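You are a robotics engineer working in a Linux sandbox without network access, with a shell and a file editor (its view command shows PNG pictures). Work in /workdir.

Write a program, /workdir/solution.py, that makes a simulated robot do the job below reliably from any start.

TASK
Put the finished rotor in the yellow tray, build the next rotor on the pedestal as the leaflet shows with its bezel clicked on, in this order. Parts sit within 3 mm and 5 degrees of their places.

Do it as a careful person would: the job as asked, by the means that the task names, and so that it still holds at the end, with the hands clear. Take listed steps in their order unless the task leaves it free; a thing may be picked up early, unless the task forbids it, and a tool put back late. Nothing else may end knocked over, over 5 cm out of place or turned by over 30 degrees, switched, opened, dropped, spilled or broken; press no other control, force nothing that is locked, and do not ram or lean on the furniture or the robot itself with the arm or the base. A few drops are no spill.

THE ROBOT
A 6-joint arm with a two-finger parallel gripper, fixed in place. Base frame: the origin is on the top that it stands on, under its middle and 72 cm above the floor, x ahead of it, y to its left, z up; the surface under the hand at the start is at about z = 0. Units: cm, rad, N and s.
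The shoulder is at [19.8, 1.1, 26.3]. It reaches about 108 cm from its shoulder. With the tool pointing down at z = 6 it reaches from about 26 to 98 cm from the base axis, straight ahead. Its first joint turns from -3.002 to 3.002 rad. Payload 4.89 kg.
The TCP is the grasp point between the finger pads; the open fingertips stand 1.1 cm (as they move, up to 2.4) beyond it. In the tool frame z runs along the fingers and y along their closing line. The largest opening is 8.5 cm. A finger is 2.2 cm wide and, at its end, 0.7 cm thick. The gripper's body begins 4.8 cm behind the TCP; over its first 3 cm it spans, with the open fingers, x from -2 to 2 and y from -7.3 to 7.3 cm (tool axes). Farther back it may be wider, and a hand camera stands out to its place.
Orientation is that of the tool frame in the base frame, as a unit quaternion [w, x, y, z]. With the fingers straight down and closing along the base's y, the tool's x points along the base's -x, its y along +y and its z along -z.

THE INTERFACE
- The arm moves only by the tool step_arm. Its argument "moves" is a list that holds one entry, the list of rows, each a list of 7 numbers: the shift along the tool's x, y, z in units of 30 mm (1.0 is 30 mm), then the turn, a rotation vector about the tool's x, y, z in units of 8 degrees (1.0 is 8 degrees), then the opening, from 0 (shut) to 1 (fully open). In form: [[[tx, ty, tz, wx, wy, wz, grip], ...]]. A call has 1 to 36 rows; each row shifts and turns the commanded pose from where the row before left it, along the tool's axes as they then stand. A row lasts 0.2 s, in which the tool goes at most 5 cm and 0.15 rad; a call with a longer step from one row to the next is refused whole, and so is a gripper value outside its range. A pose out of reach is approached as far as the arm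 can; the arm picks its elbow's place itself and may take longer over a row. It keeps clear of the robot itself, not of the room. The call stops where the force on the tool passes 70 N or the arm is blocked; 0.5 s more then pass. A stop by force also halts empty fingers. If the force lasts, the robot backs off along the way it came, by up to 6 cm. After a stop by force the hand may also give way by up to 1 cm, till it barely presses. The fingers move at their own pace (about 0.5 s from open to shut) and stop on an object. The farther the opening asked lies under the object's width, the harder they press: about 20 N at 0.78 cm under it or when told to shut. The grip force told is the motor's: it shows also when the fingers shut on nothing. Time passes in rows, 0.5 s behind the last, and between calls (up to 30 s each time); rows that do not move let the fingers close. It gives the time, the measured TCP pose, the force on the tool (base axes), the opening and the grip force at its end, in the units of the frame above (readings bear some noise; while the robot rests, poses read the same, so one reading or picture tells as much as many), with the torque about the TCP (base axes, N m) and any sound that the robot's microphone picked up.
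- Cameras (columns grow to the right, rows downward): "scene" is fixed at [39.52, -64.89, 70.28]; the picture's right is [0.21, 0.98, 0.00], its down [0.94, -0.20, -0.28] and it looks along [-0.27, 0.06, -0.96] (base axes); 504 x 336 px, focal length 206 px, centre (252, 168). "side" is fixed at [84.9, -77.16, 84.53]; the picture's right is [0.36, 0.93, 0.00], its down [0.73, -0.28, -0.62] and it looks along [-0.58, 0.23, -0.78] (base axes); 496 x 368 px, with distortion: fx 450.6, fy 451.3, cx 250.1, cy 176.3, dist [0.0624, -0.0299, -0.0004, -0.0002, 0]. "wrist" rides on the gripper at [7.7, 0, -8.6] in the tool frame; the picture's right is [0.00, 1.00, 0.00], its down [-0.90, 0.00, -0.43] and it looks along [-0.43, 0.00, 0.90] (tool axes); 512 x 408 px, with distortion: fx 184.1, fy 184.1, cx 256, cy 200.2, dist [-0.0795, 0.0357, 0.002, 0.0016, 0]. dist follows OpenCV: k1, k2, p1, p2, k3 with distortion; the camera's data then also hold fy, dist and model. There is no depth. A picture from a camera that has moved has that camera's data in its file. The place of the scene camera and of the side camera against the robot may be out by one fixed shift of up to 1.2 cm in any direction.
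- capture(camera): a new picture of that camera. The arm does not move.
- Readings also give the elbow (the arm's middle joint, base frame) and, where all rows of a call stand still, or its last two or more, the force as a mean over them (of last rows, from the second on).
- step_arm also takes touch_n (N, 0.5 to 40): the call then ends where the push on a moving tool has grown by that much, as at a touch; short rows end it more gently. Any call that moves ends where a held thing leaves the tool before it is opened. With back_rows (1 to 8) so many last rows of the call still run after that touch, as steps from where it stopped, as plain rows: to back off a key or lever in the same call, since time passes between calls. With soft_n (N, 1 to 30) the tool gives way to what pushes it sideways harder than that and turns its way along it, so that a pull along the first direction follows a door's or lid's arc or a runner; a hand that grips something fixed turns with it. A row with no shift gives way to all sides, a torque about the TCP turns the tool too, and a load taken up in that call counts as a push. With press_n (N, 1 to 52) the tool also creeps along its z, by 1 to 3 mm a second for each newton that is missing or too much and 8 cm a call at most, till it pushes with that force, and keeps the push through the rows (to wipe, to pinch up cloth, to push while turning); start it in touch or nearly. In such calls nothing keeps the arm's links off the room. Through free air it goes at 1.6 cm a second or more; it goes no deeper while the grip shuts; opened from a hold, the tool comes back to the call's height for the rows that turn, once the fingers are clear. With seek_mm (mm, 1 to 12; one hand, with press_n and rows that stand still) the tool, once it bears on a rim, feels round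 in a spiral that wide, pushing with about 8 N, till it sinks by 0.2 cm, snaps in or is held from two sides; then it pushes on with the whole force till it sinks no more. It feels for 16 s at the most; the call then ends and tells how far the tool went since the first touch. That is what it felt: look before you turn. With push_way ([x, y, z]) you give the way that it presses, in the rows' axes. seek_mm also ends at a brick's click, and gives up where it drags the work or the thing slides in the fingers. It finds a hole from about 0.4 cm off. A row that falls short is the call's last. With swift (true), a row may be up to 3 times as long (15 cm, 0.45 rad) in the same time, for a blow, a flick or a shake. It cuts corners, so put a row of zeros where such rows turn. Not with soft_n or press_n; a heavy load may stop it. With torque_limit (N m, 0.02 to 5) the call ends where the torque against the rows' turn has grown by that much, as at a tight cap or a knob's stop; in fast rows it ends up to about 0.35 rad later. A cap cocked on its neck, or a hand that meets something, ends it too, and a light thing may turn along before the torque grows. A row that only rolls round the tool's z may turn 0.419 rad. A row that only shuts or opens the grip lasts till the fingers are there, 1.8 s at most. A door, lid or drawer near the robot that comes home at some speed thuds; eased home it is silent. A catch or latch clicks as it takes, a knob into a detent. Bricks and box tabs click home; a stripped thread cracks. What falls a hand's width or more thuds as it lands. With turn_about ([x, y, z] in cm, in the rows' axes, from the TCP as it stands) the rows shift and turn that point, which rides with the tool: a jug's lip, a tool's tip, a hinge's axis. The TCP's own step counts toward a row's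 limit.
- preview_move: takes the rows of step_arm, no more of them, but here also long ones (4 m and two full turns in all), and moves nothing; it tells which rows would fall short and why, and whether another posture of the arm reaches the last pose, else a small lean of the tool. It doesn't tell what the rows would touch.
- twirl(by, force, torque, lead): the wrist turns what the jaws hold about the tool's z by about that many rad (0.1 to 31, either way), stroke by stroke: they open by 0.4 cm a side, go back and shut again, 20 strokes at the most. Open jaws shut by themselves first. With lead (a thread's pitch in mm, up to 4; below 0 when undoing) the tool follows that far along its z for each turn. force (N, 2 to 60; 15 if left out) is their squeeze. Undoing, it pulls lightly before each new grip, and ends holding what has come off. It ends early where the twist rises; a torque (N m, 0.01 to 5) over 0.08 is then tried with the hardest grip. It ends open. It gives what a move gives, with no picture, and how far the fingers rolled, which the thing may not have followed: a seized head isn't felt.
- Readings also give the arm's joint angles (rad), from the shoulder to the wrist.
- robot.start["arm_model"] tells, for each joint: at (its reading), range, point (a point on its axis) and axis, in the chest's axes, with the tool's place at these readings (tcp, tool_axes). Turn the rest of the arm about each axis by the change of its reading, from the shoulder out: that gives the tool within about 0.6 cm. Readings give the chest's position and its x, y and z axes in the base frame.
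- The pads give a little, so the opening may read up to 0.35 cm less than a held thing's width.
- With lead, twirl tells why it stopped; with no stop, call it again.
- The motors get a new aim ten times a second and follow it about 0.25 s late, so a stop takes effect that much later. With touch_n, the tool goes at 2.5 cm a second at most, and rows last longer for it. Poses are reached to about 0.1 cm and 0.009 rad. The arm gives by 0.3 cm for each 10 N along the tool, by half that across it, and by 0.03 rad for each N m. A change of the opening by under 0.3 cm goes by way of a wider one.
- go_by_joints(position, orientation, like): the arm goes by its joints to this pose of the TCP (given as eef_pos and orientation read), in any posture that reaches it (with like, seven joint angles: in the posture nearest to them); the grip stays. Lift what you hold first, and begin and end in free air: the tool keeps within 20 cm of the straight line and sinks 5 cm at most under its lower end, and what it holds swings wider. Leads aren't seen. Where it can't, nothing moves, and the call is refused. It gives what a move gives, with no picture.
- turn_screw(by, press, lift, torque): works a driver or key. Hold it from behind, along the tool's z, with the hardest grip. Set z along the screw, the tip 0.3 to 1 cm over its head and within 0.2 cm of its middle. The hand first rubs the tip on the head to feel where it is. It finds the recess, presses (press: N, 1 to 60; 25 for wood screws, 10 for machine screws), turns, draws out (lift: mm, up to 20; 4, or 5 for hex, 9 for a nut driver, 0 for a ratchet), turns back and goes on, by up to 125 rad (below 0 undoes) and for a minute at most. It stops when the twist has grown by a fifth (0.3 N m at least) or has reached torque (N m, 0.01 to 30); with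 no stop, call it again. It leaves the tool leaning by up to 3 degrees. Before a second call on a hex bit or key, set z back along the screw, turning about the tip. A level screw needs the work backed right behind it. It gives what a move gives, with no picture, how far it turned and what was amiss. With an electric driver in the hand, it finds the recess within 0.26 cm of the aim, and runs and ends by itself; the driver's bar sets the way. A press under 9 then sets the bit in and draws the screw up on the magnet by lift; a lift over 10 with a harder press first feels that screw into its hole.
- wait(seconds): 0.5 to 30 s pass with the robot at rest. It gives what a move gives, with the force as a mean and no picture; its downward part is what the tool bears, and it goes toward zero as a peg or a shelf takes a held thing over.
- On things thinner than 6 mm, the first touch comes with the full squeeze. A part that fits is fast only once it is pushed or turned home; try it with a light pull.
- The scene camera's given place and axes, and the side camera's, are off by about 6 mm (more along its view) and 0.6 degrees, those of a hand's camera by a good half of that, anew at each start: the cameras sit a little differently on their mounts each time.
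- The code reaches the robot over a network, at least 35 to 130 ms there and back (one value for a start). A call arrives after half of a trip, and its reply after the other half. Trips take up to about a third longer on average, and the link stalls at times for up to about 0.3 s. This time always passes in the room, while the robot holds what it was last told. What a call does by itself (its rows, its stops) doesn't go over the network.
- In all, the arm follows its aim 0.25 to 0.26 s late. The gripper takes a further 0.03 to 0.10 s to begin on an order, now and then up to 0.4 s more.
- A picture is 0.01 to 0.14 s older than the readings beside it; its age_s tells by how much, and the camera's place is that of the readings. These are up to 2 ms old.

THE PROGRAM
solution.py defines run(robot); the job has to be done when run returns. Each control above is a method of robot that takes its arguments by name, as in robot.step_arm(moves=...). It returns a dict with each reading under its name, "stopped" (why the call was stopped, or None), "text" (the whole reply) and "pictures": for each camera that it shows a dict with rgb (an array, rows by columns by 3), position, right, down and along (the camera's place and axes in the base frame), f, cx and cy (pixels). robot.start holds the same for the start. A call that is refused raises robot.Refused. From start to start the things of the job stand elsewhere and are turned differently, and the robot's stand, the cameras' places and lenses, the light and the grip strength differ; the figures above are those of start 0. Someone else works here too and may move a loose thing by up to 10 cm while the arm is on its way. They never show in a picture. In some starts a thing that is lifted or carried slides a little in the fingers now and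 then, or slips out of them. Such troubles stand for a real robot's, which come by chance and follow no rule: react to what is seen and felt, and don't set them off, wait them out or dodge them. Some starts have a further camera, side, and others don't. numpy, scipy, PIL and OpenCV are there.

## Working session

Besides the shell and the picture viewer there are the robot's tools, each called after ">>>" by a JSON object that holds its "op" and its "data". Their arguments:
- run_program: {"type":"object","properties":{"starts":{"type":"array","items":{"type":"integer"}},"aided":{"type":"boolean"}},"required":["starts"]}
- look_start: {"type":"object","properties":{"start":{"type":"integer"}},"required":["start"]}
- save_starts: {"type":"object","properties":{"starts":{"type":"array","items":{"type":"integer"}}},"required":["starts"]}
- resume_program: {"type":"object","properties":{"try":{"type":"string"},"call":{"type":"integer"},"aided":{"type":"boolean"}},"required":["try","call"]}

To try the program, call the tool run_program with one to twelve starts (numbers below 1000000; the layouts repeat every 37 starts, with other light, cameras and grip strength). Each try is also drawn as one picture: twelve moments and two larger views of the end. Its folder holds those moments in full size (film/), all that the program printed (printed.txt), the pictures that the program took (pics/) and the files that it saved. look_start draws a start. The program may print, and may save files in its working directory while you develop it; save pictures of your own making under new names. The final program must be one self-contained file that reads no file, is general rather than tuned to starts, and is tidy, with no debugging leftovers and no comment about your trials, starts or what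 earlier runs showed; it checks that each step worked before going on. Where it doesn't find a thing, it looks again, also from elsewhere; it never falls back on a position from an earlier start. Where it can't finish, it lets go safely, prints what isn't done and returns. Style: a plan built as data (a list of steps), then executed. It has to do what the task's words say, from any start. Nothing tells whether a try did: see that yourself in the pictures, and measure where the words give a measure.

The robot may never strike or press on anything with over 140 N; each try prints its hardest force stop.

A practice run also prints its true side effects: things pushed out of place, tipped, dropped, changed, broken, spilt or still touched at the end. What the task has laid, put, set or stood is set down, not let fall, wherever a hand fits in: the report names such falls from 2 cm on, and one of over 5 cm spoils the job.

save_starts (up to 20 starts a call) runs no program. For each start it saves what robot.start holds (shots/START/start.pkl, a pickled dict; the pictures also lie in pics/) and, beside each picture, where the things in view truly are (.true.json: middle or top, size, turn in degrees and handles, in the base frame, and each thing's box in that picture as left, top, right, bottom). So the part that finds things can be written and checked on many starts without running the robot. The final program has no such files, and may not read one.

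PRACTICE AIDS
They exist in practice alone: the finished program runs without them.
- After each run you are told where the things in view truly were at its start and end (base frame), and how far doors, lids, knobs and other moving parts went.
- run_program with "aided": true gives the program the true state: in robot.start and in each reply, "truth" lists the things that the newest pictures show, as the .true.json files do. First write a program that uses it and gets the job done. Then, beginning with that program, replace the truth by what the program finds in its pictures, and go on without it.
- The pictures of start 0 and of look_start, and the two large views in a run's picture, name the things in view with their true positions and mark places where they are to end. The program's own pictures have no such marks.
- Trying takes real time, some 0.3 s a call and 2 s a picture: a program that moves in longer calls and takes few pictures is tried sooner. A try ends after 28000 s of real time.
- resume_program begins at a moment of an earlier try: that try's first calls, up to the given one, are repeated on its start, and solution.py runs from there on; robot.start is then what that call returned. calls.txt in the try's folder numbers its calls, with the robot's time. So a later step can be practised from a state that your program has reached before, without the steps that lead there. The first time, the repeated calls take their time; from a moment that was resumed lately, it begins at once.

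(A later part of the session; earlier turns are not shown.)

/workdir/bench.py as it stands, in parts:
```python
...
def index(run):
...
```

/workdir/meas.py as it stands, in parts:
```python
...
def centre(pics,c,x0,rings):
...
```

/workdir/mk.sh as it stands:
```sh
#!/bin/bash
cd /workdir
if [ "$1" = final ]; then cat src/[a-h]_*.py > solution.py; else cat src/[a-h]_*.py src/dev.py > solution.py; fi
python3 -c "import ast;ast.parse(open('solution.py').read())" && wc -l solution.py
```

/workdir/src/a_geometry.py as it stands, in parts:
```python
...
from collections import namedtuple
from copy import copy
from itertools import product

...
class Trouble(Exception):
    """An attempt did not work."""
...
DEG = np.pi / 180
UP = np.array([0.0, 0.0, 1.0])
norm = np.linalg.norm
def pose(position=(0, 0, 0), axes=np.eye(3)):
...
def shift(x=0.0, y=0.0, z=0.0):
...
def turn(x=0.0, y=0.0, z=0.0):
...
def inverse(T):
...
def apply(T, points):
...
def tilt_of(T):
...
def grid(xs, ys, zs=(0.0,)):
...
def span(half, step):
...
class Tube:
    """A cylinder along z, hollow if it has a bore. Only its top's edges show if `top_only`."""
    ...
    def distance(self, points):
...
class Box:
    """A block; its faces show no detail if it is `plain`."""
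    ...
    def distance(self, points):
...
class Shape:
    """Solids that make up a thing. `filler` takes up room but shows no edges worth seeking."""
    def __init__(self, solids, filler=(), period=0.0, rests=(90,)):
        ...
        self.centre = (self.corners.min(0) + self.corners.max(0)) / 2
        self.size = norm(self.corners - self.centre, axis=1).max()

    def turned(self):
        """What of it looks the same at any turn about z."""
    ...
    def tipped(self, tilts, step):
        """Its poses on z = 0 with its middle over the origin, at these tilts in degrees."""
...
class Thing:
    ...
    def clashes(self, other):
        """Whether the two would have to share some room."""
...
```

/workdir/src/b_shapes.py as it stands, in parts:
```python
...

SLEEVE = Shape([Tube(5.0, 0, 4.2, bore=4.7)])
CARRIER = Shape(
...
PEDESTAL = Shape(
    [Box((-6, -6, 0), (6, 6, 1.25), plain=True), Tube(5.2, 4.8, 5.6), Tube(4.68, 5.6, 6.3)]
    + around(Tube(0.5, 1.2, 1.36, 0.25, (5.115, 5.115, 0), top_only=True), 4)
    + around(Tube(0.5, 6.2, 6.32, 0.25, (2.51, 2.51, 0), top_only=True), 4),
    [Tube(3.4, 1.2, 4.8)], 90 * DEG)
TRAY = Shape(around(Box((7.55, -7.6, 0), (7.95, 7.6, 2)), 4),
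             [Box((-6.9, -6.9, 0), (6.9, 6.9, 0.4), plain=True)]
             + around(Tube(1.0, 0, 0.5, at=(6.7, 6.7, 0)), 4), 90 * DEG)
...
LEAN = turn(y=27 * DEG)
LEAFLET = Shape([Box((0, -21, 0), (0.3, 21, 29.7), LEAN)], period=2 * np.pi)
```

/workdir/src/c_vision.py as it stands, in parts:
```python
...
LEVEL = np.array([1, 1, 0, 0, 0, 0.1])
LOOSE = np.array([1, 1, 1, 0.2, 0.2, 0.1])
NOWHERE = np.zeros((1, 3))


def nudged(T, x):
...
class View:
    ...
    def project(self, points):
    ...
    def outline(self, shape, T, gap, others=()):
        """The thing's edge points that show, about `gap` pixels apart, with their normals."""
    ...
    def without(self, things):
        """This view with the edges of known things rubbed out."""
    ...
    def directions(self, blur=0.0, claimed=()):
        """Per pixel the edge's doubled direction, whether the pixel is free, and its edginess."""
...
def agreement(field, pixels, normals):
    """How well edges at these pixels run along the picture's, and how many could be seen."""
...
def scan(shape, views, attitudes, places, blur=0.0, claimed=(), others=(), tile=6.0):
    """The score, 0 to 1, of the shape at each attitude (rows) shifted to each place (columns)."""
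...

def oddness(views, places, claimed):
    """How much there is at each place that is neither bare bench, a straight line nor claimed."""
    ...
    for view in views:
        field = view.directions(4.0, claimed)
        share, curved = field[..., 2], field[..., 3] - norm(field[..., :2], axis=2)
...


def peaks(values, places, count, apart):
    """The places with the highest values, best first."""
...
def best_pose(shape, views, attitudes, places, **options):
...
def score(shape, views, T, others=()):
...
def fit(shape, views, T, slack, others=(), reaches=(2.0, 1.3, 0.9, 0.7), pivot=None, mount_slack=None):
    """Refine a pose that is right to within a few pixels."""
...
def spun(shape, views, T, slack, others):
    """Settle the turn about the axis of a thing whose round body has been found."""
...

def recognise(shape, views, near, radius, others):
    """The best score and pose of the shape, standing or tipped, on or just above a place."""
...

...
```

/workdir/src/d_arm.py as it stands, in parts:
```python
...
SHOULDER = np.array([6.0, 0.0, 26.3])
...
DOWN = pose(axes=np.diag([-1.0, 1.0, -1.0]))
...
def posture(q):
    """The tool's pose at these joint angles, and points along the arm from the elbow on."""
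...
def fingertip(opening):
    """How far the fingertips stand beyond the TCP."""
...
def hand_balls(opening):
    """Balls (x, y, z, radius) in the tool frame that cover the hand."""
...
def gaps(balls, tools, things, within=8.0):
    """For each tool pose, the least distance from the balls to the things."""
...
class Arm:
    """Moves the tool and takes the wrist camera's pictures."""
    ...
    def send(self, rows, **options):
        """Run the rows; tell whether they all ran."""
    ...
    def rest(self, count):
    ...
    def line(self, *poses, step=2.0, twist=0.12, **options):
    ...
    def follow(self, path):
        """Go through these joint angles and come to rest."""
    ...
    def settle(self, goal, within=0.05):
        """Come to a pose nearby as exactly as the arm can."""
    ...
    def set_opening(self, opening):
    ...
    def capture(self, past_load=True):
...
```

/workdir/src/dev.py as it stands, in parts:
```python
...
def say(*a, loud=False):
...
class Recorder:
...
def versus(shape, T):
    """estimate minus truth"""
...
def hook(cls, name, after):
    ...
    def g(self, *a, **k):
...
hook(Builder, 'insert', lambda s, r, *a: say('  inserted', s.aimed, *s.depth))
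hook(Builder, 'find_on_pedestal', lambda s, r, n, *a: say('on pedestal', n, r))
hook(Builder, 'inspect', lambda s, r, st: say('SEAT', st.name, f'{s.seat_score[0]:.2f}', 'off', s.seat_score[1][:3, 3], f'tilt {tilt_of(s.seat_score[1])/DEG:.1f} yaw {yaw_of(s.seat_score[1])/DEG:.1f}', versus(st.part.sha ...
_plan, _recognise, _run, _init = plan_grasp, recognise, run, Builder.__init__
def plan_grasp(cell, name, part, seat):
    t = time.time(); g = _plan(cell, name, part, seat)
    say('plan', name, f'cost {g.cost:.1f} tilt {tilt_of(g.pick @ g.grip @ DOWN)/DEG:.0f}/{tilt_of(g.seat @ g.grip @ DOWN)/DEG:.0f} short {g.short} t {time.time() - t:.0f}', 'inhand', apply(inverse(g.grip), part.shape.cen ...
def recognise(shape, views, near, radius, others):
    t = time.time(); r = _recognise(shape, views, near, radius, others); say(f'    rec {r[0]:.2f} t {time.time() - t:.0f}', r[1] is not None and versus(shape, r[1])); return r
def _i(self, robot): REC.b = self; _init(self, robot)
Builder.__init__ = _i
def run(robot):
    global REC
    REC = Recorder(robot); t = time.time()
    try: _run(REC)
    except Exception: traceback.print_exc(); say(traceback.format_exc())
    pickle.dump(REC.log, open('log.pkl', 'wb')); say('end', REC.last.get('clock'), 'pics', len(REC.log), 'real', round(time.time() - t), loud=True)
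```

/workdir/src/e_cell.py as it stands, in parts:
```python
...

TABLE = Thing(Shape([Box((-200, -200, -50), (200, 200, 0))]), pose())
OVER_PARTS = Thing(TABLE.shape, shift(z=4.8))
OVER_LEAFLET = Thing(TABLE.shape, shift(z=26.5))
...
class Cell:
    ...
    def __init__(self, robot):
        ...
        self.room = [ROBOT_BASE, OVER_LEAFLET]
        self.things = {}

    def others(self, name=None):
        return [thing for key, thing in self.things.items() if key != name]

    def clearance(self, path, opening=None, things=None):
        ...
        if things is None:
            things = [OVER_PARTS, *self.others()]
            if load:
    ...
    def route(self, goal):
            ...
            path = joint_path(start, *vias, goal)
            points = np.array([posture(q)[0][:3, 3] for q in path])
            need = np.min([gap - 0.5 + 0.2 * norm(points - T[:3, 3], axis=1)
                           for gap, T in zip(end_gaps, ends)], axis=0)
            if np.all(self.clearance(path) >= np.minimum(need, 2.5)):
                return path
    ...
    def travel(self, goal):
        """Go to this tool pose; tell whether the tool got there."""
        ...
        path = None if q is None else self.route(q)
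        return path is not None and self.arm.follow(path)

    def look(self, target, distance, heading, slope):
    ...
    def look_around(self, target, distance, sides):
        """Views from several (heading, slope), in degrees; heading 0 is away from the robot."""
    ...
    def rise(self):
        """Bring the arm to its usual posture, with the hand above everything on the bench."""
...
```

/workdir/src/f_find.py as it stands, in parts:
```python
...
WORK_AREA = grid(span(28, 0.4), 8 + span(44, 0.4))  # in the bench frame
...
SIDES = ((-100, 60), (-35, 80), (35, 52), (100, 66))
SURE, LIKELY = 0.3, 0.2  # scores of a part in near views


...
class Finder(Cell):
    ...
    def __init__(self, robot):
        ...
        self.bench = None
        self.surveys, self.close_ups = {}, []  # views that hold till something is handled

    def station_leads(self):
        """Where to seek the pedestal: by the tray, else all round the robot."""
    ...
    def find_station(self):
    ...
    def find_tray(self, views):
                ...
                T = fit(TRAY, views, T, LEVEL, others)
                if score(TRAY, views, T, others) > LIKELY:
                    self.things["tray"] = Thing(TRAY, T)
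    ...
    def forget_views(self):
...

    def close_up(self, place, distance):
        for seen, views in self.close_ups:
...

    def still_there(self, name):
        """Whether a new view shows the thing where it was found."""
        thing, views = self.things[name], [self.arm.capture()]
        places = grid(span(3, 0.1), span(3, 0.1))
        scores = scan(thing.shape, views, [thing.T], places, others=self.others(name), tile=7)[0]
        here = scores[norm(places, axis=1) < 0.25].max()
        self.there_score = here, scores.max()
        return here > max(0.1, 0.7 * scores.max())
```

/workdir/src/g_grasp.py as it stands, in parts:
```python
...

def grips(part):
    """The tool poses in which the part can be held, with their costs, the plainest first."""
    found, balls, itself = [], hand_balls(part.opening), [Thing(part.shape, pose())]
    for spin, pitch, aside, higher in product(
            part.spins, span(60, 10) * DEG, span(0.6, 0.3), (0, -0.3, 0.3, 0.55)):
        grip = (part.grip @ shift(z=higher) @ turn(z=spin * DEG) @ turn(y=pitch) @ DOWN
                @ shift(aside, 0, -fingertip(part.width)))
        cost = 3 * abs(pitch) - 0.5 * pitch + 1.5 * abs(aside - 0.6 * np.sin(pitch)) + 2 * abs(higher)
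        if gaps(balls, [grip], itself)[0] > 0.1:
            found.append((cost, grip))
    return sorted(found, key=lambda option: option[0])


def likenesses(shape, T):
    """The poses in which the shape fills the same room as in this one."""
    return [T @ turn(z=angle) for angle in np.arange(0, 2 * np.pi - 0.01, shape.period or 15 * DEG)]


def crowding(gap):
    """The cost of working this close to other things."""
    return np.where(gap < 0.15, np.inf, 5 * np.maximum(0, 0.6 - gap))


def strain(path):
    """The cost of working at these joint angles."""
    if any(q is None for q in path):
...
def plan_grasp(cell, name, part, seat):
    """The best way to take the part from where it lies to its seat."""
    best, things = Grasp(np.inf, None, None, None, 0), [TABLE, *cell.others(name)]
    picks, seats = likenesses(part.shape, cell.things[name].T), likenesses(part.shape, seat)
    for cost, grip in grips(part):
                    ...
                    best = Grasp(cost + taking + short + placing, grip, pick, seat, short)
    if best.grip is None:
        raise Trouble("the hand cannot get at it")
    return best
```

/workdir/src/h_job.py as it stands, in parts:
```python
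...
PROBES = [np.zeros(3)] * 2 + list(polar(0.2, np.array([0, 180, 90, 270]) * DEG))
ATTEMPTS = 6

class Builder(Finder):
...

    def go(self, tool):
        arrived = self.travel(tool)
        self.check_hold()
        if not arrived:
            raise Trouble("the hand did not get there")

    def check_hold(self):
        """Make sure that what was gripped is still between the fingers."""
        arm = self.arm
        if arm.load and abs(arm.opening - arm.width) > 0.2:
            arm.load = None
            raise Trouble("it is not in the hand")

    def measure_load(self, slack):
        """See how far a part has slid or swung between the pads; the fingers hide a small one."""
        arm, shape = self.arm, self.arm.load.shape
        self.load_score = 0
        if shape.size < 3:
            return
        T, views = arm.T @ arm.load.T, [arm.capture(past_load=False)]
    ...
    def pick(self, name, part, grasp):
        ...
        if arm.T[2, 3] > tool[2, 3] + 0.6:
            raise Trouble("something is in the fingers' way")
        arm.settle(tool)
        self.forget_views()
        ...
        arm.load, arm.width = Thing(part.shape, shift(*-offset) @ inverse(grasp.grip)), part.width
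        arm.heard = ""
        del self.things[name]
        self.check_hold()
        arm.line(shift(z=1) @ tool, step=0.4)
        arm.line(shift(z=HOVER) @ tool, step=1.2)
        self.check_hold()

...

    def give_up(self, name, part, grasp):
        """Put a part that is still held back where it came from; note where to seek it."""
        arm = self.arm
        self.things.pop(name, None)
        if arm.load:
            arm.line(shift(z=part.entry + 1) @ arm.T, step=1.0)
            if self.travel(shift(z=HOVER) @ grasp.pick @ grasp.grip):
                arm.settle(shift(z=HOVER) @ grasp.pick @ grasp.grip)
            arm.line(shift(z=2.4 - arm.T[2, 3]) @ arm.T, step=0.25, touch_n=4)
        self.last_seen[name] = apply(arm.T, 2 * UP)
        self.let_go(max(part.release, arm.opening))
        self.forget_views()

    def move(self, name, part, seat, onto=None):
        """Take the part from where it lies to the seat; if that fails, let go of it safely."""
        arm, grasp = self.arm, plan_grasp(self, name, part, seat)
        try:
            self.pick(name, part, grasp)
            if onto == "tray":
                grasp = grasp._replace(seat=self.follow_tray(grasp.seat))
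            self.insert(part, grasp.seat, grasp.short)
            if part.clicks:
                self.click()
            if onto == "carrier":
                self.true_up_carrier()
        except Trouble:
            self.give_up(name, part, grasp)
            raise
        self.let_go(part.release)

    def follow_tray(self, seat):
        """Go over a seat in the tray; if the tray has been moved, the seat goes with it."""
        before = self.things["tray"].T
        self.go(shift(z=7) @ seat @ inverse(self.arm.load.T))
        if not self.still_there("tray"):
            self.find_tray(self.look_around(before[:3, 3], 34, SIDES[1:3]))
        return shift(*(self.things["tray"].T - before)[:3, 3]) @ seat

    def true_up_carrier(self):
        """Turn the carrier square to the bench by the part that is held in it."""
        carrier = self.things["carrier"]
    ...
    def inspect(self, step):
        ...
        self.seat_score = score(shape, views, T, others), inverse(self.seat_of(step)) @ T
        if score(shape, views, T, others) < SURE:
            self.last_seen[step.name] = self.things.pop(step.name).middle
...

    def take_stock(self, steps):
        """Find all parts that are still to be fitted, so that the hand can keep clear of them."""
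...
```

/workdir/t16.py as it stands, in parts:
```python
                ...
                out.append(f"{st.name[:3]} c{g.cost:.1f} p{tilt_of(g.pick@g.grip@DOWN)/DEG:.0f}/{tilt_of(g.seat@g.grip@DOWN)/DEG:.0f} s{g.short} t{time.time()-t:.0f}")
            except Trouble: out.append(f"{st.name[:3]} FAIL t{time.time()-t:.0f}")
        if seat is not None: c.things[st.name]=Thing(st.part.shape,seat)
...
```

View /workdir/tmp/a.png

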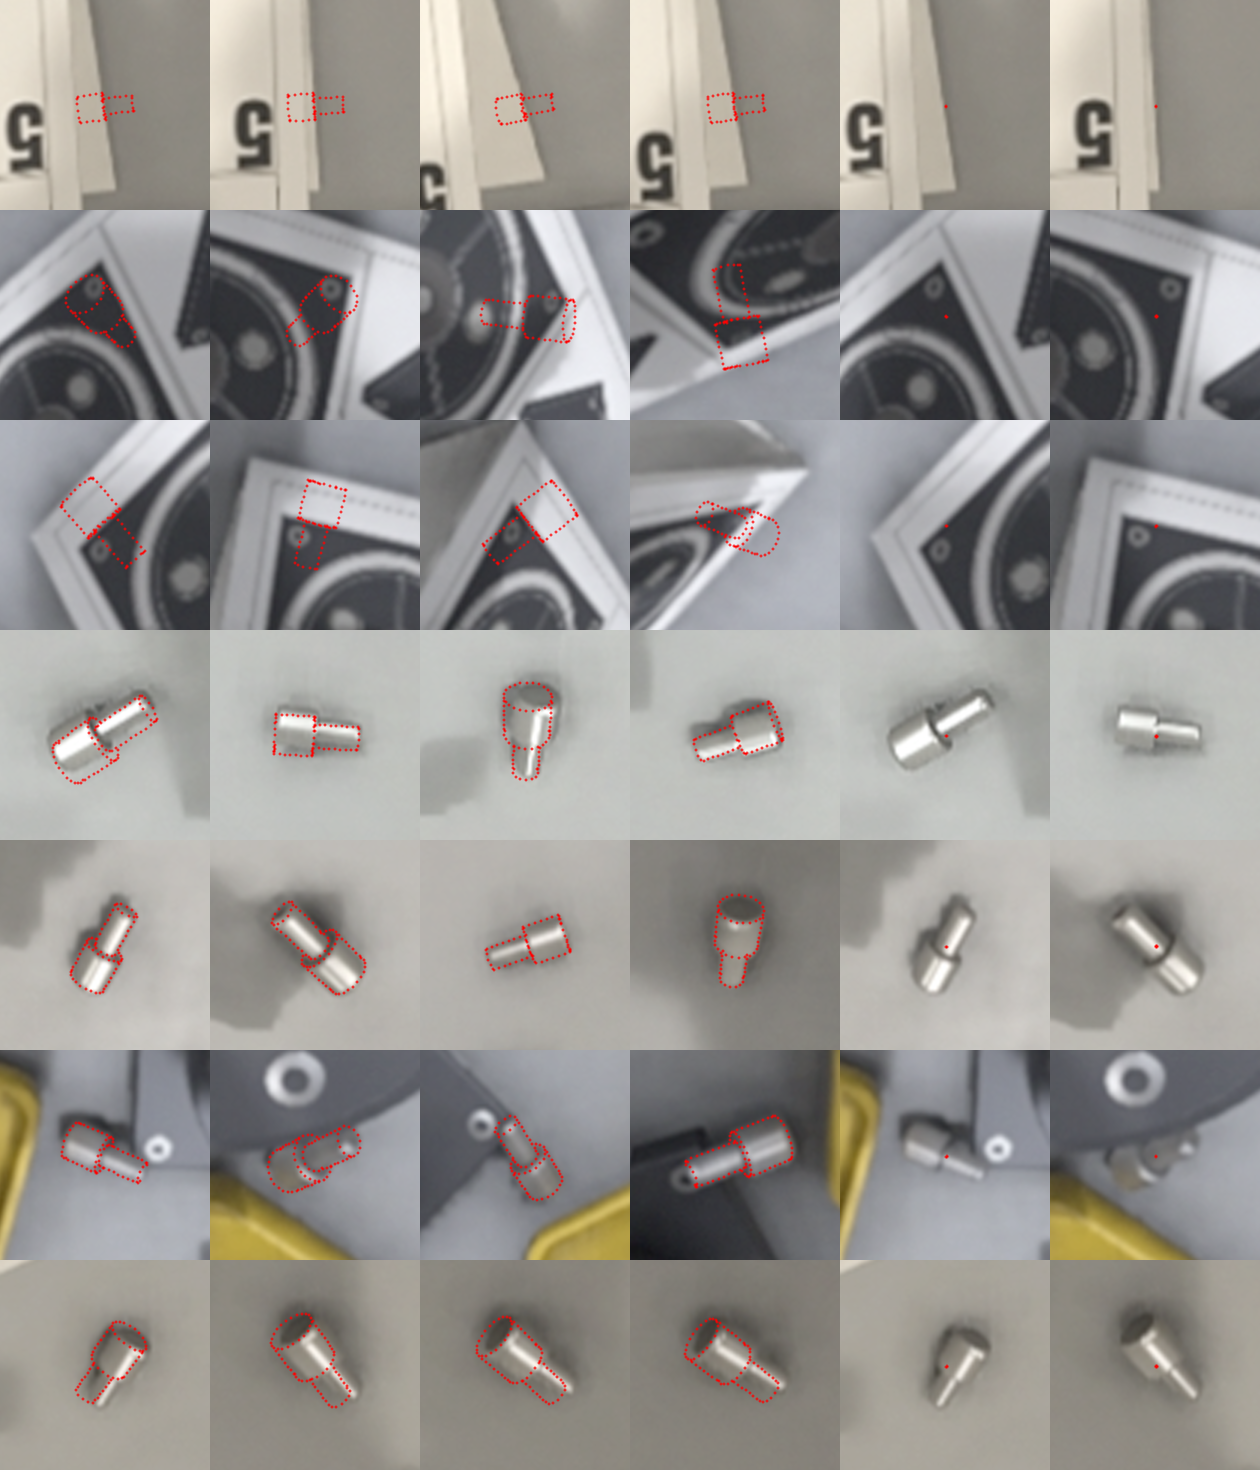

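```bash
cd /workdir && cp -r src tmp/src_025 && python3 - <<'E'
import re
def sub(f, old, new, count=1):
    s=open(f).read(); assert s.count(old)>=1, (f, old); open(f,'w').write(s.replace(old,new,count))
def cut(f, start, end, new):
    s=open(f).read(); i=s.index(start); j=len(s) if end is None else s.index(end,i); open(f,'w').write(s[:i]+new+s[j:])

# geometry
sub('src/a_geometry.py', """        self.size = norm(self.corners - self.centre, axis=1).max()
""", """        self.size = norm(self.corners - self.centre, axis=1).max()
        self.small = self.size < 3
""")
sub('src/b_shapes.py', "SLEEVE = Shape([Tube(5.0, 0, 4.2, bore=4.7)])", "SLEEVE = Shape([Tube(5.0, 0, 4.2, bore=4.7)])")
sub('src/b_shapes.py', "LEAFLET = Shape([Box((0, -21, 0), (0.3, 21, 29.7), LEAN)], period=2 * np.pi)\n",
 "LEAFLET = Shape([Box((0, -21, 0), (0.3, 21, 29.7), LEAN)], period=2 * np.pi)\nTABLE = Thing(Shape([Box((-200, -200, -50), (200, 200, 0))]), pose())\n")
sub('src/e_cell.py', "TABLE = Thing(Shape([Box((-200, -200, -50), (200, 200, 0))]), pose())\n", "")

# vision
f='src/c_vision.py'
sub(f, '''def oddness(views, places, claimed):''', '''def oddness(views, places, blur, claimed):''')
sub(f, "field = view.directions(4.0, claimed)", "field = view.directions(blur, claimed)")
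cut(f, "def recognise(", None, '''def likeness(shape, views, T, others):
    """About 1 if the shape is really there; edges all round it count, not a few strong ones."""
    marks = np.zeros((len(views), 6))
    for row, view in enumerate(views):
        points, normals = view.outline(shape, T, 1.0, others)
        field, pixels = view.directions(), view.project(apply(T, points))
        x, y = (pixels - view.project(apply(T, shape.centre))).T
        sectors = (np.arctan2(y, x) // (60 * DEG)).astype(int) % 6
        for sector in np.unique(sectors):
            members = sectors == sector
            agreed, seen = agreement(field, pixels[members], normals[members])
            marks[row, sector] = agreed / (seen + 2 / members.sum())
    return np.sort(marks, axis=None)[:int(0.6 * marks.size)].mean() / (0.2 if shape.small else 0.42)


def can_lie(thing, others):
    """Whether the thing rests on something without running into anything."""
    corners = apply(thing.T, thing.shape.corners)
    supports = [other for other in [TABLE, *others] if other.shape is not LEAFLET]
    return (corners[:, 2].min() > -0.25 and not any(thing.clashes(other) for other in others)
            and any(other.distance(corners).min() < 0.5 for other in supports))


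def recognise(shape, views, near, radius, heights, others):
    """The best likeness and pose of the shape, with its lowest point at one of these heights."""
    body, step, found = shape.turned(), 0.2 + 0.04 * shape.size, [(0, None)]
    others = [other for other in others if other.distance(near[None], 25.0)[0] < 25]
    views = [view.without(others) for view in views]
    fine = 15 if shape.small else 8
    for attitudes, levels, count, slack in (
            ([pose()], heights[:1], 1, LEVEL),
            (shape.tipped(shape.rests, fine * DEG), heights[:1], 3, LEVEL),
            (shape.tipped(range(0, 46, fine), fine * DEG), heights, 4, LOOSE),
            (shape.tipped(range(60, 181, 15), 17 * DEG), heights, 6, LOOSE)):
        places = near * (1, 1, 0) + grid(span(radius, step), span(radius, step), levels)
        scores = scan(body, views, attitudes, places, 1.0, others=others, tile=2 * radius + 9)
        finer = grid(span(0.4, 0.1), span(0.4, 0.1), span(0.3 * slack[2], 0.15))
        for row in np.argsort(-scores.max(1))[:count]:
            T = best_pose(body, views, [attitudes[row]], places[scores[row].argmax()] + finer,
                          blur=0.5, others=others)
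            T = spun(shape, views, fit(body, views, T, slack, others), slack, others)
            if can_lie(Thing(shape, T), others):
                found.append((likeness(shape, views, T, others) * (0.85 if slack is LOOSE else 1), T))
        if max(merit for merit, _ in found) > SURE:
            break
    return max(found, key=lambda option: option[0])


''')
sub(f, "NOWHERE = np.zeros((1, 3))\n", "NOWHERE = np.zeros((1, 3))\nSURE, LIKELY, POSSIBLE = 0.7, 0.42, 0.25  # likenesses\n")

# cell
f='src/e_cell.py'
sub(f, """        self.things = {}

    def others""", """        self.things = {}
        self.unsure = []  # room that a lost part may take up

    def others""")
sub(f, "things = [OVER_PARTS, *self.others()]", "things = [OVER_PARTS, *self.unsure, *self.others()]")
sub(f, """            points = np.array([posture(q)[0][:3, 3] for q in path])
            need = np.min([gap - 0.5 + 0.2 * norm(points - T[:3, 3], axis=1)
                           for gap, T in zip(end_gaps, ends)], axis=0)
""", """            tools = np.array([posture(q)[0] for q in path])
            need = np.min([gap - 0.4 + 0.2 * norm((tools - T)[:, :2, 3], axis=1)
                           + norm((tools - T)[:, :3, :3], axis=(1, 2))
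                           for gap, T in zip(end_gaps, ends)], axis=0)
""")
sub(f, """        return path is not None and self.arm.follow(path)
""", """        if path is None:
            return False
        arrived = self.arm.follow(path)
        if self.arm.reply["stopped"]:
            raise Trouble(f"the arm {self.arm.reply['stopped']}")
        return arrived
""")

# find
f='src/f_find.py'
sub(f, "SURE, LIKELY = 0.3, 0.2  # scores of a part in near views\n", """OTHER_SIDES = ((-140, 68), (-65, 50), (70, 80), (150, 62))
# How high the lowest point of a loose part may be, on the bench and on the pedestal.
ON_BENCH, ON_PEDESTAL = (0, 0.4, 1.25, 2.5), np.arange(5.6, 11.5, 0.55)
""")
sub(f, "if score(TRAY, views, T, others) > LIKELY:", "if score(TRAY, views, T, others) > 0.2:")
sub(f, """        self.surveys, self.close_ups = {}, []  # views that hold till something is handled
""", """        self.surveys, self.close_ups = {}, []  # views that hold till something is handled
        self.duds = []  # places where the fingers found nothing to hold
""")
cut(f, "    def close_up(self", "    def still_there", '''    def close_up(self, shape, place, sides):
        for seen, kind, views in self.close_ups:
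            if norm(seen - place) < 1.5 and kind == (sides, shape.small):
                return views
        views = self.look_around(place, 14 + 1.2 * shape.size, sides)
        self.close_ups.append((place, (sides, shape.small), views))
        return views

    def leads(self, shape, views, places):
        """The places on the bench where these views show something like the shape."""
        others = self.others()
        solid = self.room + [thing for thing in others if thing.shape is not PEDESTAL]
        places = places[np.min([thing.distance(places + 3 * UP) for thing in solid], axis=0) > 0]
        standing = scan(shape.turned(), views, [pose()], places, 0.8, others, tile=8)[0]
        odd = oddness(views, places + 1.8 * UP, 2.2 + 0.65 * shape.size ** 2, others)
        found = (peaks(standing + odd, places, 8, 2.2) if shape.small
                 else peaks(standing, places, 2, 6) + peaks(odd, places, 2, 8))
        return [(place + shape.centre[2] * UP, 1.0 + 0.5 * shape.size, ON_BENCH) for place in found]

    def search_rounds(self, shape, last):
        """Lists of (place, radius, heights) at which to look for a part, the likeliest first."""
        on_top = [(apply(self.bench, 9 * UP), 4.5, ON_PEDESTAL)]
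        if last is not None:
            if norm((last - self.bench[:3, 3])[:2]) < 7 and last[2] > 6:
                yield on_top
                on_top = []
            last = last * (1, 1, 0)
            yield self.leads(shape, self.look_around(last, 28, SIDES),
                             last + grid(span(18, 0.4), span(18, 0.4)))
        for heading in (0, 80, -80):
            yield self.leads(shape, self.survey(heading), apply(self.bench, WORK_AREA))
            if last is not None and heading == 0:
                yield on_top

    def examine(self, shape, place, radius, heights):
        """The likeness and pose of the shape at a place; in doubt, look from more sides."""
        views = self.close_up(shape, place, SIDES)
        merit, T = recognise(shape, views, place, radius, heights, self.others())
        if POSSIBLE < merit and (merit < SURE or tilt_of(T) > 2 * DEG):
            place = apply(T, shape.centre)
            views = views + self.close_up(shape, place, OTHER_SIDES)
            merit, T = recognise(shape, views, place, 0.8, heights, self.others())
        if merit and any(norm(apply(T, shape.centre) - dud) < 0.8 for dud in self.duds):
            merit /= 2
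        return merit, T

    def find(self, name, shape, last=None):
        """Find a part, first round the place where it was last known to be, then everywhere."""
        self.things.pop(name, None)
        self.arm.set_opening(0)
        if last is not None:
            heap = Shape([Tube(4.5 + shape.size, 0, 13 + shape.size)])
            self.unsure = [Thing(heap, self.bench), Thing(TABLE.shape, shift(z=1.8 * shape.size))]
        merit, T = 0, None
        for count, leads in enumerate(self.search_rounds(shape, last)):
            for lead in leads:
                if merit < SURE:
                    merit, T = max((merit, T), self.examine(shape, *lead), key=lambda o: o[0])
            if merit > (LIKELY if len(leads) > 1 else SURE):
                break
        if merit < LIKELY:
            raise Trouble("it is not in sight")
        self.things[name], self.unsure = Thing(shape, T), []

''')
cut(f, "    def still_there", None, '''    def still_there(self, name):
        """Whether a new view shows the thing where it was found."""
        thing, others = self.things[name], self.others(name)
        places = grid(span(3, 0.1), span(3, 0.1))
        scores = scan(thing.shape, [self.arm.capture()], [thing.T], places, others=others, tile=7)[0]
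        here = scores[norm(places, axis=1) < 0.35].max()
        self.there_score = here, scores.max()
        return here > max(0.06, 0.55 * scores.max())


''')

# grasp
f='src/g_grasp.py'
cut(f, "def grips(part)", "def crowding", '''def grips(part):
    """The tool poses in which the part can be held, with their costs, the plainest first."""
    balls, itself = hand_balls(part.opening), [Thing(part.shape, pose())]
    pitches = span(150 if part.shape.small else 60, 10) * DEG
    options = [(3 * abs(pitch) - 0.5 * np.clip(pitch, -1, 1) + 2 * abs(higher)
                + 1.5 * abs(aside - 0.6 * np.sin(pitch)), spin, pitch, aside, higher)
               for spin, pitch, aside, higher
               in product(part.spins, pitches, span(0.6, 0.3), (0, -0.3, 0.3, 0.55))]
    for cost, spin, pitch, aside, higher in sorted(options):
        # Square to a round part, the pads have to reach past its axis.
        depth = fingertip(part.width) - 0.45 * np.sin(pitch) ** 8
        grip = (part.grip @ shift(z=higher) @ turn(z=spin * DEG) @ turn(y=pitch) @ DOWN
                @ shift(aside, 0, -depth))
        if gaps(balls, [grip], itself)[0] > 0.1:
            yield cost, grip


def twins(shape, T):
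    """The poses in which the shape fills the same room as in this one."""
    level = 0 if shape.period else np.arctan2(T[2, 1], T[2, 0])
    angles = np.arange(0, 2 * np.pi - 0.01, shape.period or 15 * DEG)
    return [T @ turn(z=level + angle) for angle in angles]


''')
sub(f, "picks, seats = likenesses(part.shape, cell.things[name].T), likenesses(part.shape, seat)", "picks, seats = twins(part.shape, cell.things[name].T), twins(part.shape, seat)")
sub(f, '''    if best.grip is None:
        raise Trouble("the hand cannot get at it")
    return best
''', '''    return None if best.grip is None else best
''')
sub(f, '''"""The best way to take the part from where it lies to its seat."""''', '''"""The best way to take the part from where it lies to its seat, or None."""''')
E
grep -n "stopped" runs/025_start9/dev.txt | head -3; grep -rn "slip" runs/025_start*/printed.txt | head
```

```text
6:[40]    ! step_arm stopped in row 23: the force on the tool changed by as much as was ask   [68.02, -24.99, 8.32] [0.2, 0.1, -5.6] 3.37
26:[154]    ! step_arm stopped in row 8: the force on the tool changed by as much as was aske   [57.44, -23.41, 10.22] [-0.2, 0.7, -0.6] 0.38
32:[181]    ! step_arm stopped in row 27: the force on the tool changed by as much as was ask   [53.94, -26.74, 12.16] [0.0, -0.4, -1.3] 3.0
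```

```bash
cd /workdir && cat > ed.py <<'E'
def sub(f, old, new, count=1):
    s=open(f).read(); assert s.count(old)>=1, (f, old); open(f,'w').write(s.replace(old,new,count))
def cut(f, start, end, new):
    s=open(f).read(); i=s.index(start); j=len(s) if end is None else s.index(end,i); open(f,'w').write(s[:i]+new+s[j:])
A,B,C,D,E_,F,G,H,DEV=[f'/workdir/src/{n}.py' for n in 'a_geometry b_shapes c_vision d_arm e_cell f_find g_grasp h_job dev'.split()]
E
python3 - <<'E'
from ed import *
sub(C, """            (shape.tipped(range(0, 46, fine), fine * DEG), heights, 4, LOOSE),
""", """            ([pose()], heights, 1, UPRIGHT),
            (shape.tipped(range(fine, 46, fine), fine * DEG), heights, 4, LOOSE),
""")
sub(C, "LOOSE = np.array", "UPRIGHT = np.array([1, 1, 1, 0, 0, 0.1])\nLOOSE = np.array")
sub(E_, '''raise Trouble(f"the arm {self.arm.reply['stopped']}")''', '''raise Trouble(f"the move was {self.arm.reply['stopped']}")''')
cut(H, "    def go(self", "    def measure_load", '''    def go(self, tool):
        if not self.travel(tool):
            raise Trouble("the hand did not get there")
        self.check_hold()

    def holding(self):
        """Whether what was gripped is still between the fingers."""
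        arm = self.arm
        if abs(arm.opening - arm.width) > 0.2:
            arm.load = None
        return arm.load is not None

    def check_hold(self):
        if self.arm.load and not self.holding():
            raise Trouble("it has left the hand")

''')
sub(H, "        if shape.size < 3:\n", "        if shape.small:\n")
sub(H, """        arm.heard = ""
        del self.things[name]
        self.check_hold()
""", """        arm.heard = ""
        if not self.holding():
            self.duds.append(self.things[name].middle)
            raise Trouble("the fingers did not get hold of it")
        del self.things[name]
""")
sub(H, """            raise Trouble("something is in the fingers' way")
""", """            self.duds.append(self.things[name].middle)
            raise Trouble("something is in the fingers' way")
""")
cut(H, "    def give_up(self", "    def follow_tray", '''    def give_up(self, name, part, grasp):
        """Put a part that is still held back where it came from; note where to seek it."""
        arm, home = self.arm, grasp.pick @ grasp.grip
        if self.holding():
            arm.line(shift(z=part.entry + 1) @ arm.T, step=1.0)
            with suppress(Trouble):
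                self.go(shift(z=HOVER) @ home)
                arm.settle(shift(z=HOVER) @ home)
            arm.line(shift(z=home[2, 3] - 0.3 - arm.T[2, 3]) @ arm.T, step=0.25, touch_n=4)
        if self.things.pop(name, None):
            self.last_seen[name] = home[:3, 3]
        else:
            # A part that falls is missed a moment later, so it lies somewhat back along the way.
            back = (home - arm.T)[:3, 3] * (1, 1, 0)
            self.last_seen[name] = arm.T[:3, 3] + back * min(0.5, 5 / (norm(back) + 0.1))
        self.let_go(max(part.release, arm.opening))
        self.forget_views()

    def move(self, name, part, grasp, onto=None):
        """Take the part from where it lies to the grasp's seat; if that fails, let go safely."""
        try:
            self.pick(name, part, grasp)
            if onto == "tray":
                grasp = grasp._replace(seat=self.follow_tray(grasp.seat))
            self.insert(part, grasp.seat, grasp.short)
            if part.clicks:
                self.click()
            if onto == "carrier":
                self.true_up_carrier()
        except Trouble:
            self.give_up(name, part, grasp)
            raise
        self.let_go(part.release)

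    def set_aside(self, name, part):
        """Stand a part on a free spot; failing that, lay it there with its head toward the arm."""
        spot, shape = self.free_spot(name), part.shape
        part = part._replace(release=part.opening, entry=0.3, shorts=(0,), clicks=False)
        inward = np.arctan2(*(SHOULDER - spot)[1::-1])
        lying = [turn(z=inward + angle * DEG) @ shape.tipped(shape.rests[:1], np.inf)[0]
                 for angle in (0, 80, -80) if shape.small]
        for attitude in (pose(), *lying):
            grasp = plan_grasp(self, name, part, shift(*spot) @ attitude)
            if grasp:
                self.move(name, part, grasp)
                self.last_seen[name] = spot
                return
        self.duds.append(self.things.pop(name).middle)
        self.last_seen[name] = self.duds[-1]
        raise Trouble("the hand cannot get at it")

''')
sub(H, "if score(shape, views, T, others) < SURE:", "if score(shape, views, T, others) < 0.3:")
cut(H, "    def take_stock", None, '''    def take_stock(self):
        """Find all the parts, so that the hand can keep clear of them."""
        for step in sorted(PLAN, key=lambda step: -step.part.shape.size):
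            if step.name not in self.things:
                with suppress(Trouble):  # it is sought again when its turn comes
                    self.find(step.name, step.part.shape)

    def look_over(self):
        self.arm.set_opening(0)
        self.find_station()
        self.take_stock()
        return True

    def advance(self, step):
        """Bring the step nearer its end; tell whether it is done."""
        name, part = step.name, step.part
        if name not in self.things:
            self.find(name, part.shape, self.last_seen.get(name))
        if self.is_seated(step):
            return True
        upright = tilt_of(self.things[name].T) < 6 * DEG
        grasp = upright and plan_grasp(self, name, part, self.seat_of(step))
        if not grasp:
            self.set_aside(name, part)
            return False
        self.move(name, part, grasp, step.onto)
        self.inspect(step)
        return self.is_seated(step)

    def persist(self, subject, attempt, *arguments):
        """Repeat an attempt until it works."""
        for _ in range(ATTEMPTS):
            try:
                if attempt(*arguments):
                    return
            except (Trouble, self.robot.Refused) as trouble:
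                print(f"{subject}: {trouble}")
                self.rise()
        raise Trouble(f"no success with the {subject}")


def run(robot):
    builder, to_do = Builder(robot), list(PLAN)
    try:
        builder.rise()
        builder.persist("bench", builder.look_over)
        while to_do:
            builder.persist(to_do[0].name, builder.advance, to_do[0])
            to_do.pop(0)
    except (Trouble, robot.Refused) as trouble:
        print(f"Stopped: {trouble}. Not done: {', '.join(step.name for step in to_do)}.")
    builder.rise()
''')
sub(H,"ATTEMPTS = 6","ATTEMPTS = 8")
sub(A,"from copy import copy\n","from contextlib import suppress\nfrom copy import copy\n")
# dev
sub(DEV,"hook(Builder, 'find_on_pedestal', lambda s, r, n, *a: say('on pedestal', n, r))\n","")
cut(DEV,"def plan_grasp(cell","def _i(self",'''def plan_grasp(cell, name, part, seat):
    t = time.time(); g = _plan(cell, name, part, seat)
    if g is None: say('plan', name, 'NONE', f't {time.time() - t:.0f}'); return g
    say('plan', name, f'cost {g.cost:.1f} tilt {tilt_of(g.pick @ g.grip @ DOWN)/DEG:.0f}/{tilt_of(g.seat @ g.grip @ DOWN)/DEG:.0f} short {g.short} t {time.time() - t:.0f}', 'inhand', apply(inverse(g.grip), part.shape.centre), f'to {g.seat[:3, 3]} {tilt_of(g.seat)/DEG:.0f}'); return g
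def recognise(shape, views, near, radius, heights, others):
    t = time.time(); r = _recognise(shape, views, near, radius, heights, others); say(f'    rec{len(views)} {r[0]:.2f} t {time.time() - t:.0f}', r[1] is not None and versus(shape, r[1])); return r
def print(*a): say('PRINT', *a, loud=True)
DROPS = 0
_pick, _follow, _line = Builder.pick, Arm.follow, Arm.line
def pick(self, name, part, grasp):
    _pick(self, name, part, grasp)
    if name not in REC.known and REC.rng.random() < DROPS: REC.drop = name
    REC.known[name] = 1
def follow(self, path):
    if not (REC.drop and self.load): return _follow(self, path)
    rows = self.rows([posture(q)[0] for q in path], 4.5, 0.145); k = int(len(rows) * REC.rng.random() ** 1.3)
    rows = (rows + self.rest(4))[:k + 3]
    for r in rows[k:]: r[6] = (self.width + 1.5) / 8.52
    self.send(rows[-36:]) if len(rows) <= 36 else self.send(rows); self.set_opening(0); say('INJECT', REC.drop, k, self.T[:3, 3], loud=True); REC.drop = None
    self.reply['stopped'] = 'injected'; return False
Builder.pick, Arm.follow = pick, follow
''')
sub(DEV,"REC = Recorder(robot); t = time.time()","REC = Recorder(robot); t = time.time(); REC.drop = None; REC.rng = np.random.default_rng(int(robot.start['pictures']['wrist']['rgb'].sum()))")
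E
./mk.sh; sed -i 's/except Trouble: out.append/except AttributeError: out.append/' t16.py
cat > t28.py <<'E'
exec(open('t16.py').read().split("if __name__")[0])
class FB(Builder):
    def __init__(s,c):
        s.things=c.things; s.room=c.room; s.arm=c.arm; s.bench=c.things['pedestal'].T; s.duds=[]; s.last_seen={}; s.unsure=[]
    def move(s,name,part,g,onto=None):
        s.out.append(f"c{g.cost:.1f} p{tilt_of(g.pick@g.grip@DOWN)/DEG:.0f}/{tilt_of(g.seat@g.grip@DOWN)/DEG:.0f}->T{tilt_of(g.seat)/DEG:.0f}"); s.things[name]=Thing(part.shape,g.seat)
def chain(b,name,part):
    b.out=[]; t=time.time()
    for _ in range(3):
        try: b.set_aside(name,part)
        except Trouble: b.out.append('FAIL'); break
        if tilt_of(b.things[name].T)<0.1: break
    return ' '.join(b.out)+f' t{time.time()-t:.0f}'
rng=np.random.default_rng(int(sys.argv[1]))
for k in range(14):
    s=rng.integers(37); b=FB(layout(s)); part,tilt=[(A_STUD,90),(A_STUD,90),(A_STUD,180),(A_HUB,68.5),(A_HUB,162),(A_HUB,90),(A_STUD,90)][k%7]
    while 1:
        p=rng.uniform((-22,-25,0),(22,35,0)); T=shift(*apply(b.bench,p))@turn(z=rng.uniform(0,6.28))@part.shape.tipped([tilt],np.inf)[0]; th=Thing(part.shape,T)
        if min(o.distance(apply(T,part.shape.corners)).min() for o in b.room+b.others())>0.05: break
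    near=min(o.distance(apply(T,part.shape.corners)).min() for o in b.room+b.others())
    b.things['x']=th; print(s,'stud' if part is A_STUD else 'hub',tilt,p[:2].round(),f'near {near:.1f} r {norm(T[:2,3]):.0f}',chain(b,'x',part),flush=True)
E
(OMP_NUM_THREADS=1 python3 t28.py 0 & OMP_NUM_THREADS=1 python3 t28.py 1; wait)
```

```text
1536 solution.py
17 stud 90 [ 20. -16.] near 0.8 r 68 c5.8 p30/60->T0 t2
18 stud 90 [-21.  20.] near 8.0 r 71 c5.2 p40/50->T0 t1
31 stud 90 [-10. -23.] near 3.0 r 30 c9.1 p40/40->T90 c6.2 p30/60->T0 t5
23 stud 90 [18. 11.] near 0.6 r 72 c11.9 p0/0->T90 c5.8 p30/60->T0 t8
16 stud 180 [-9.  2.] near 2.0 r 64 c12.4 p30/60->T90 c5.8 p30/60->T0 t13
29 hub 68.5 [-13.  -9.] near 5.6 r 43 c3.9 p2/70->T0 t1
20 stud 180 [ 14. -25.] near 5.4 r 50 c12.7 p30/60->T90 c5.8 p30/60->T0 t6
34 hub 68.5 [19. -4.] near 1.0 r 74 c3.0 p9/60->T0 t1
18 hub 162 [21. 33.] near 1.2 r 92 c13.5 p48/62->T69 c1.4 p39/30->T0 t9
17 hub 90 [-17.  12.] near 2.6 r 79 c3.3 p20/70->T0 t1
28 stud 90 [-20.   7.] near 8.0 r 70 c5.0 p50/40->T0 t1
26 hub 162 [  5. -20.] near 8.0 r 43 c9.4 p33/63->T68 c7.5 p14/70->T0 t8
21 hub 90 [-11.  28.] near 0.6 r 89 c6.7 p52/40->T0 t2
21 stud 90 [ -4. -13.] near 5.5 r 52 c5.5 p40/50->T0 t1
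5 stud 90 [ -6. -19.] near 8.0 r 40 c7.4 p40/50->T0 t2
15 stud 90 [10. 18.] near 0.2 r 79 c5.1 p40/50->T0 t2
33 stud 90 [-15.  24.] near 1.5 r 75 c7.6 p0/0->T90 c5.3 p40/50->T0 t8
32 stud 90 [ 13. -14.] near 7.2 r 63 c9.0 p30/30->T90 c6.7 p30/60->T0 t6
16 stud 180 [10. 31.] near 4.9 r 97 c12.2 p30/60->T90 c5.2 p40/50->T0 t10
4 hub 68.5 [  5. -23.] near 1.3 r 43 c2.5 p18/50->T0 t1
31 hub 162 [ 15. -21.] near 5.2 r 47 c6.4 p43/51->T68 c2.1 p29/40->T0 t5
7 stud 180 [16. 28.] near 1.5 r 99 c12.2 p30/60->T90 c4.8 p50/40->T0 t11
34 hub 68.5 [-15.   4.] near 4.1 r 66 c1.9 p29/40->T0 t0
0 hub 162 [14. 28.] near 0.9 r 86 c6.8 p33/62->T68 c2.3 p29/40->T0 t7
32 hub 90 [ 3. -9.] near 1.1 r 60 c7.0 p18/31->T68 c2.8 p18/50->T0 t11
25 hub 90 [-15.  -2.] near 3.9 r 63 c4.7 p42/50->T0 t2
28 stud 90 [-14.  -1.] near 6.6 r 64 c4.9 p50/40->T0 t1
35 stud 90 [ 2. 24.] near 1.7 r 83 c6.5 p30/60->T0 t3
```

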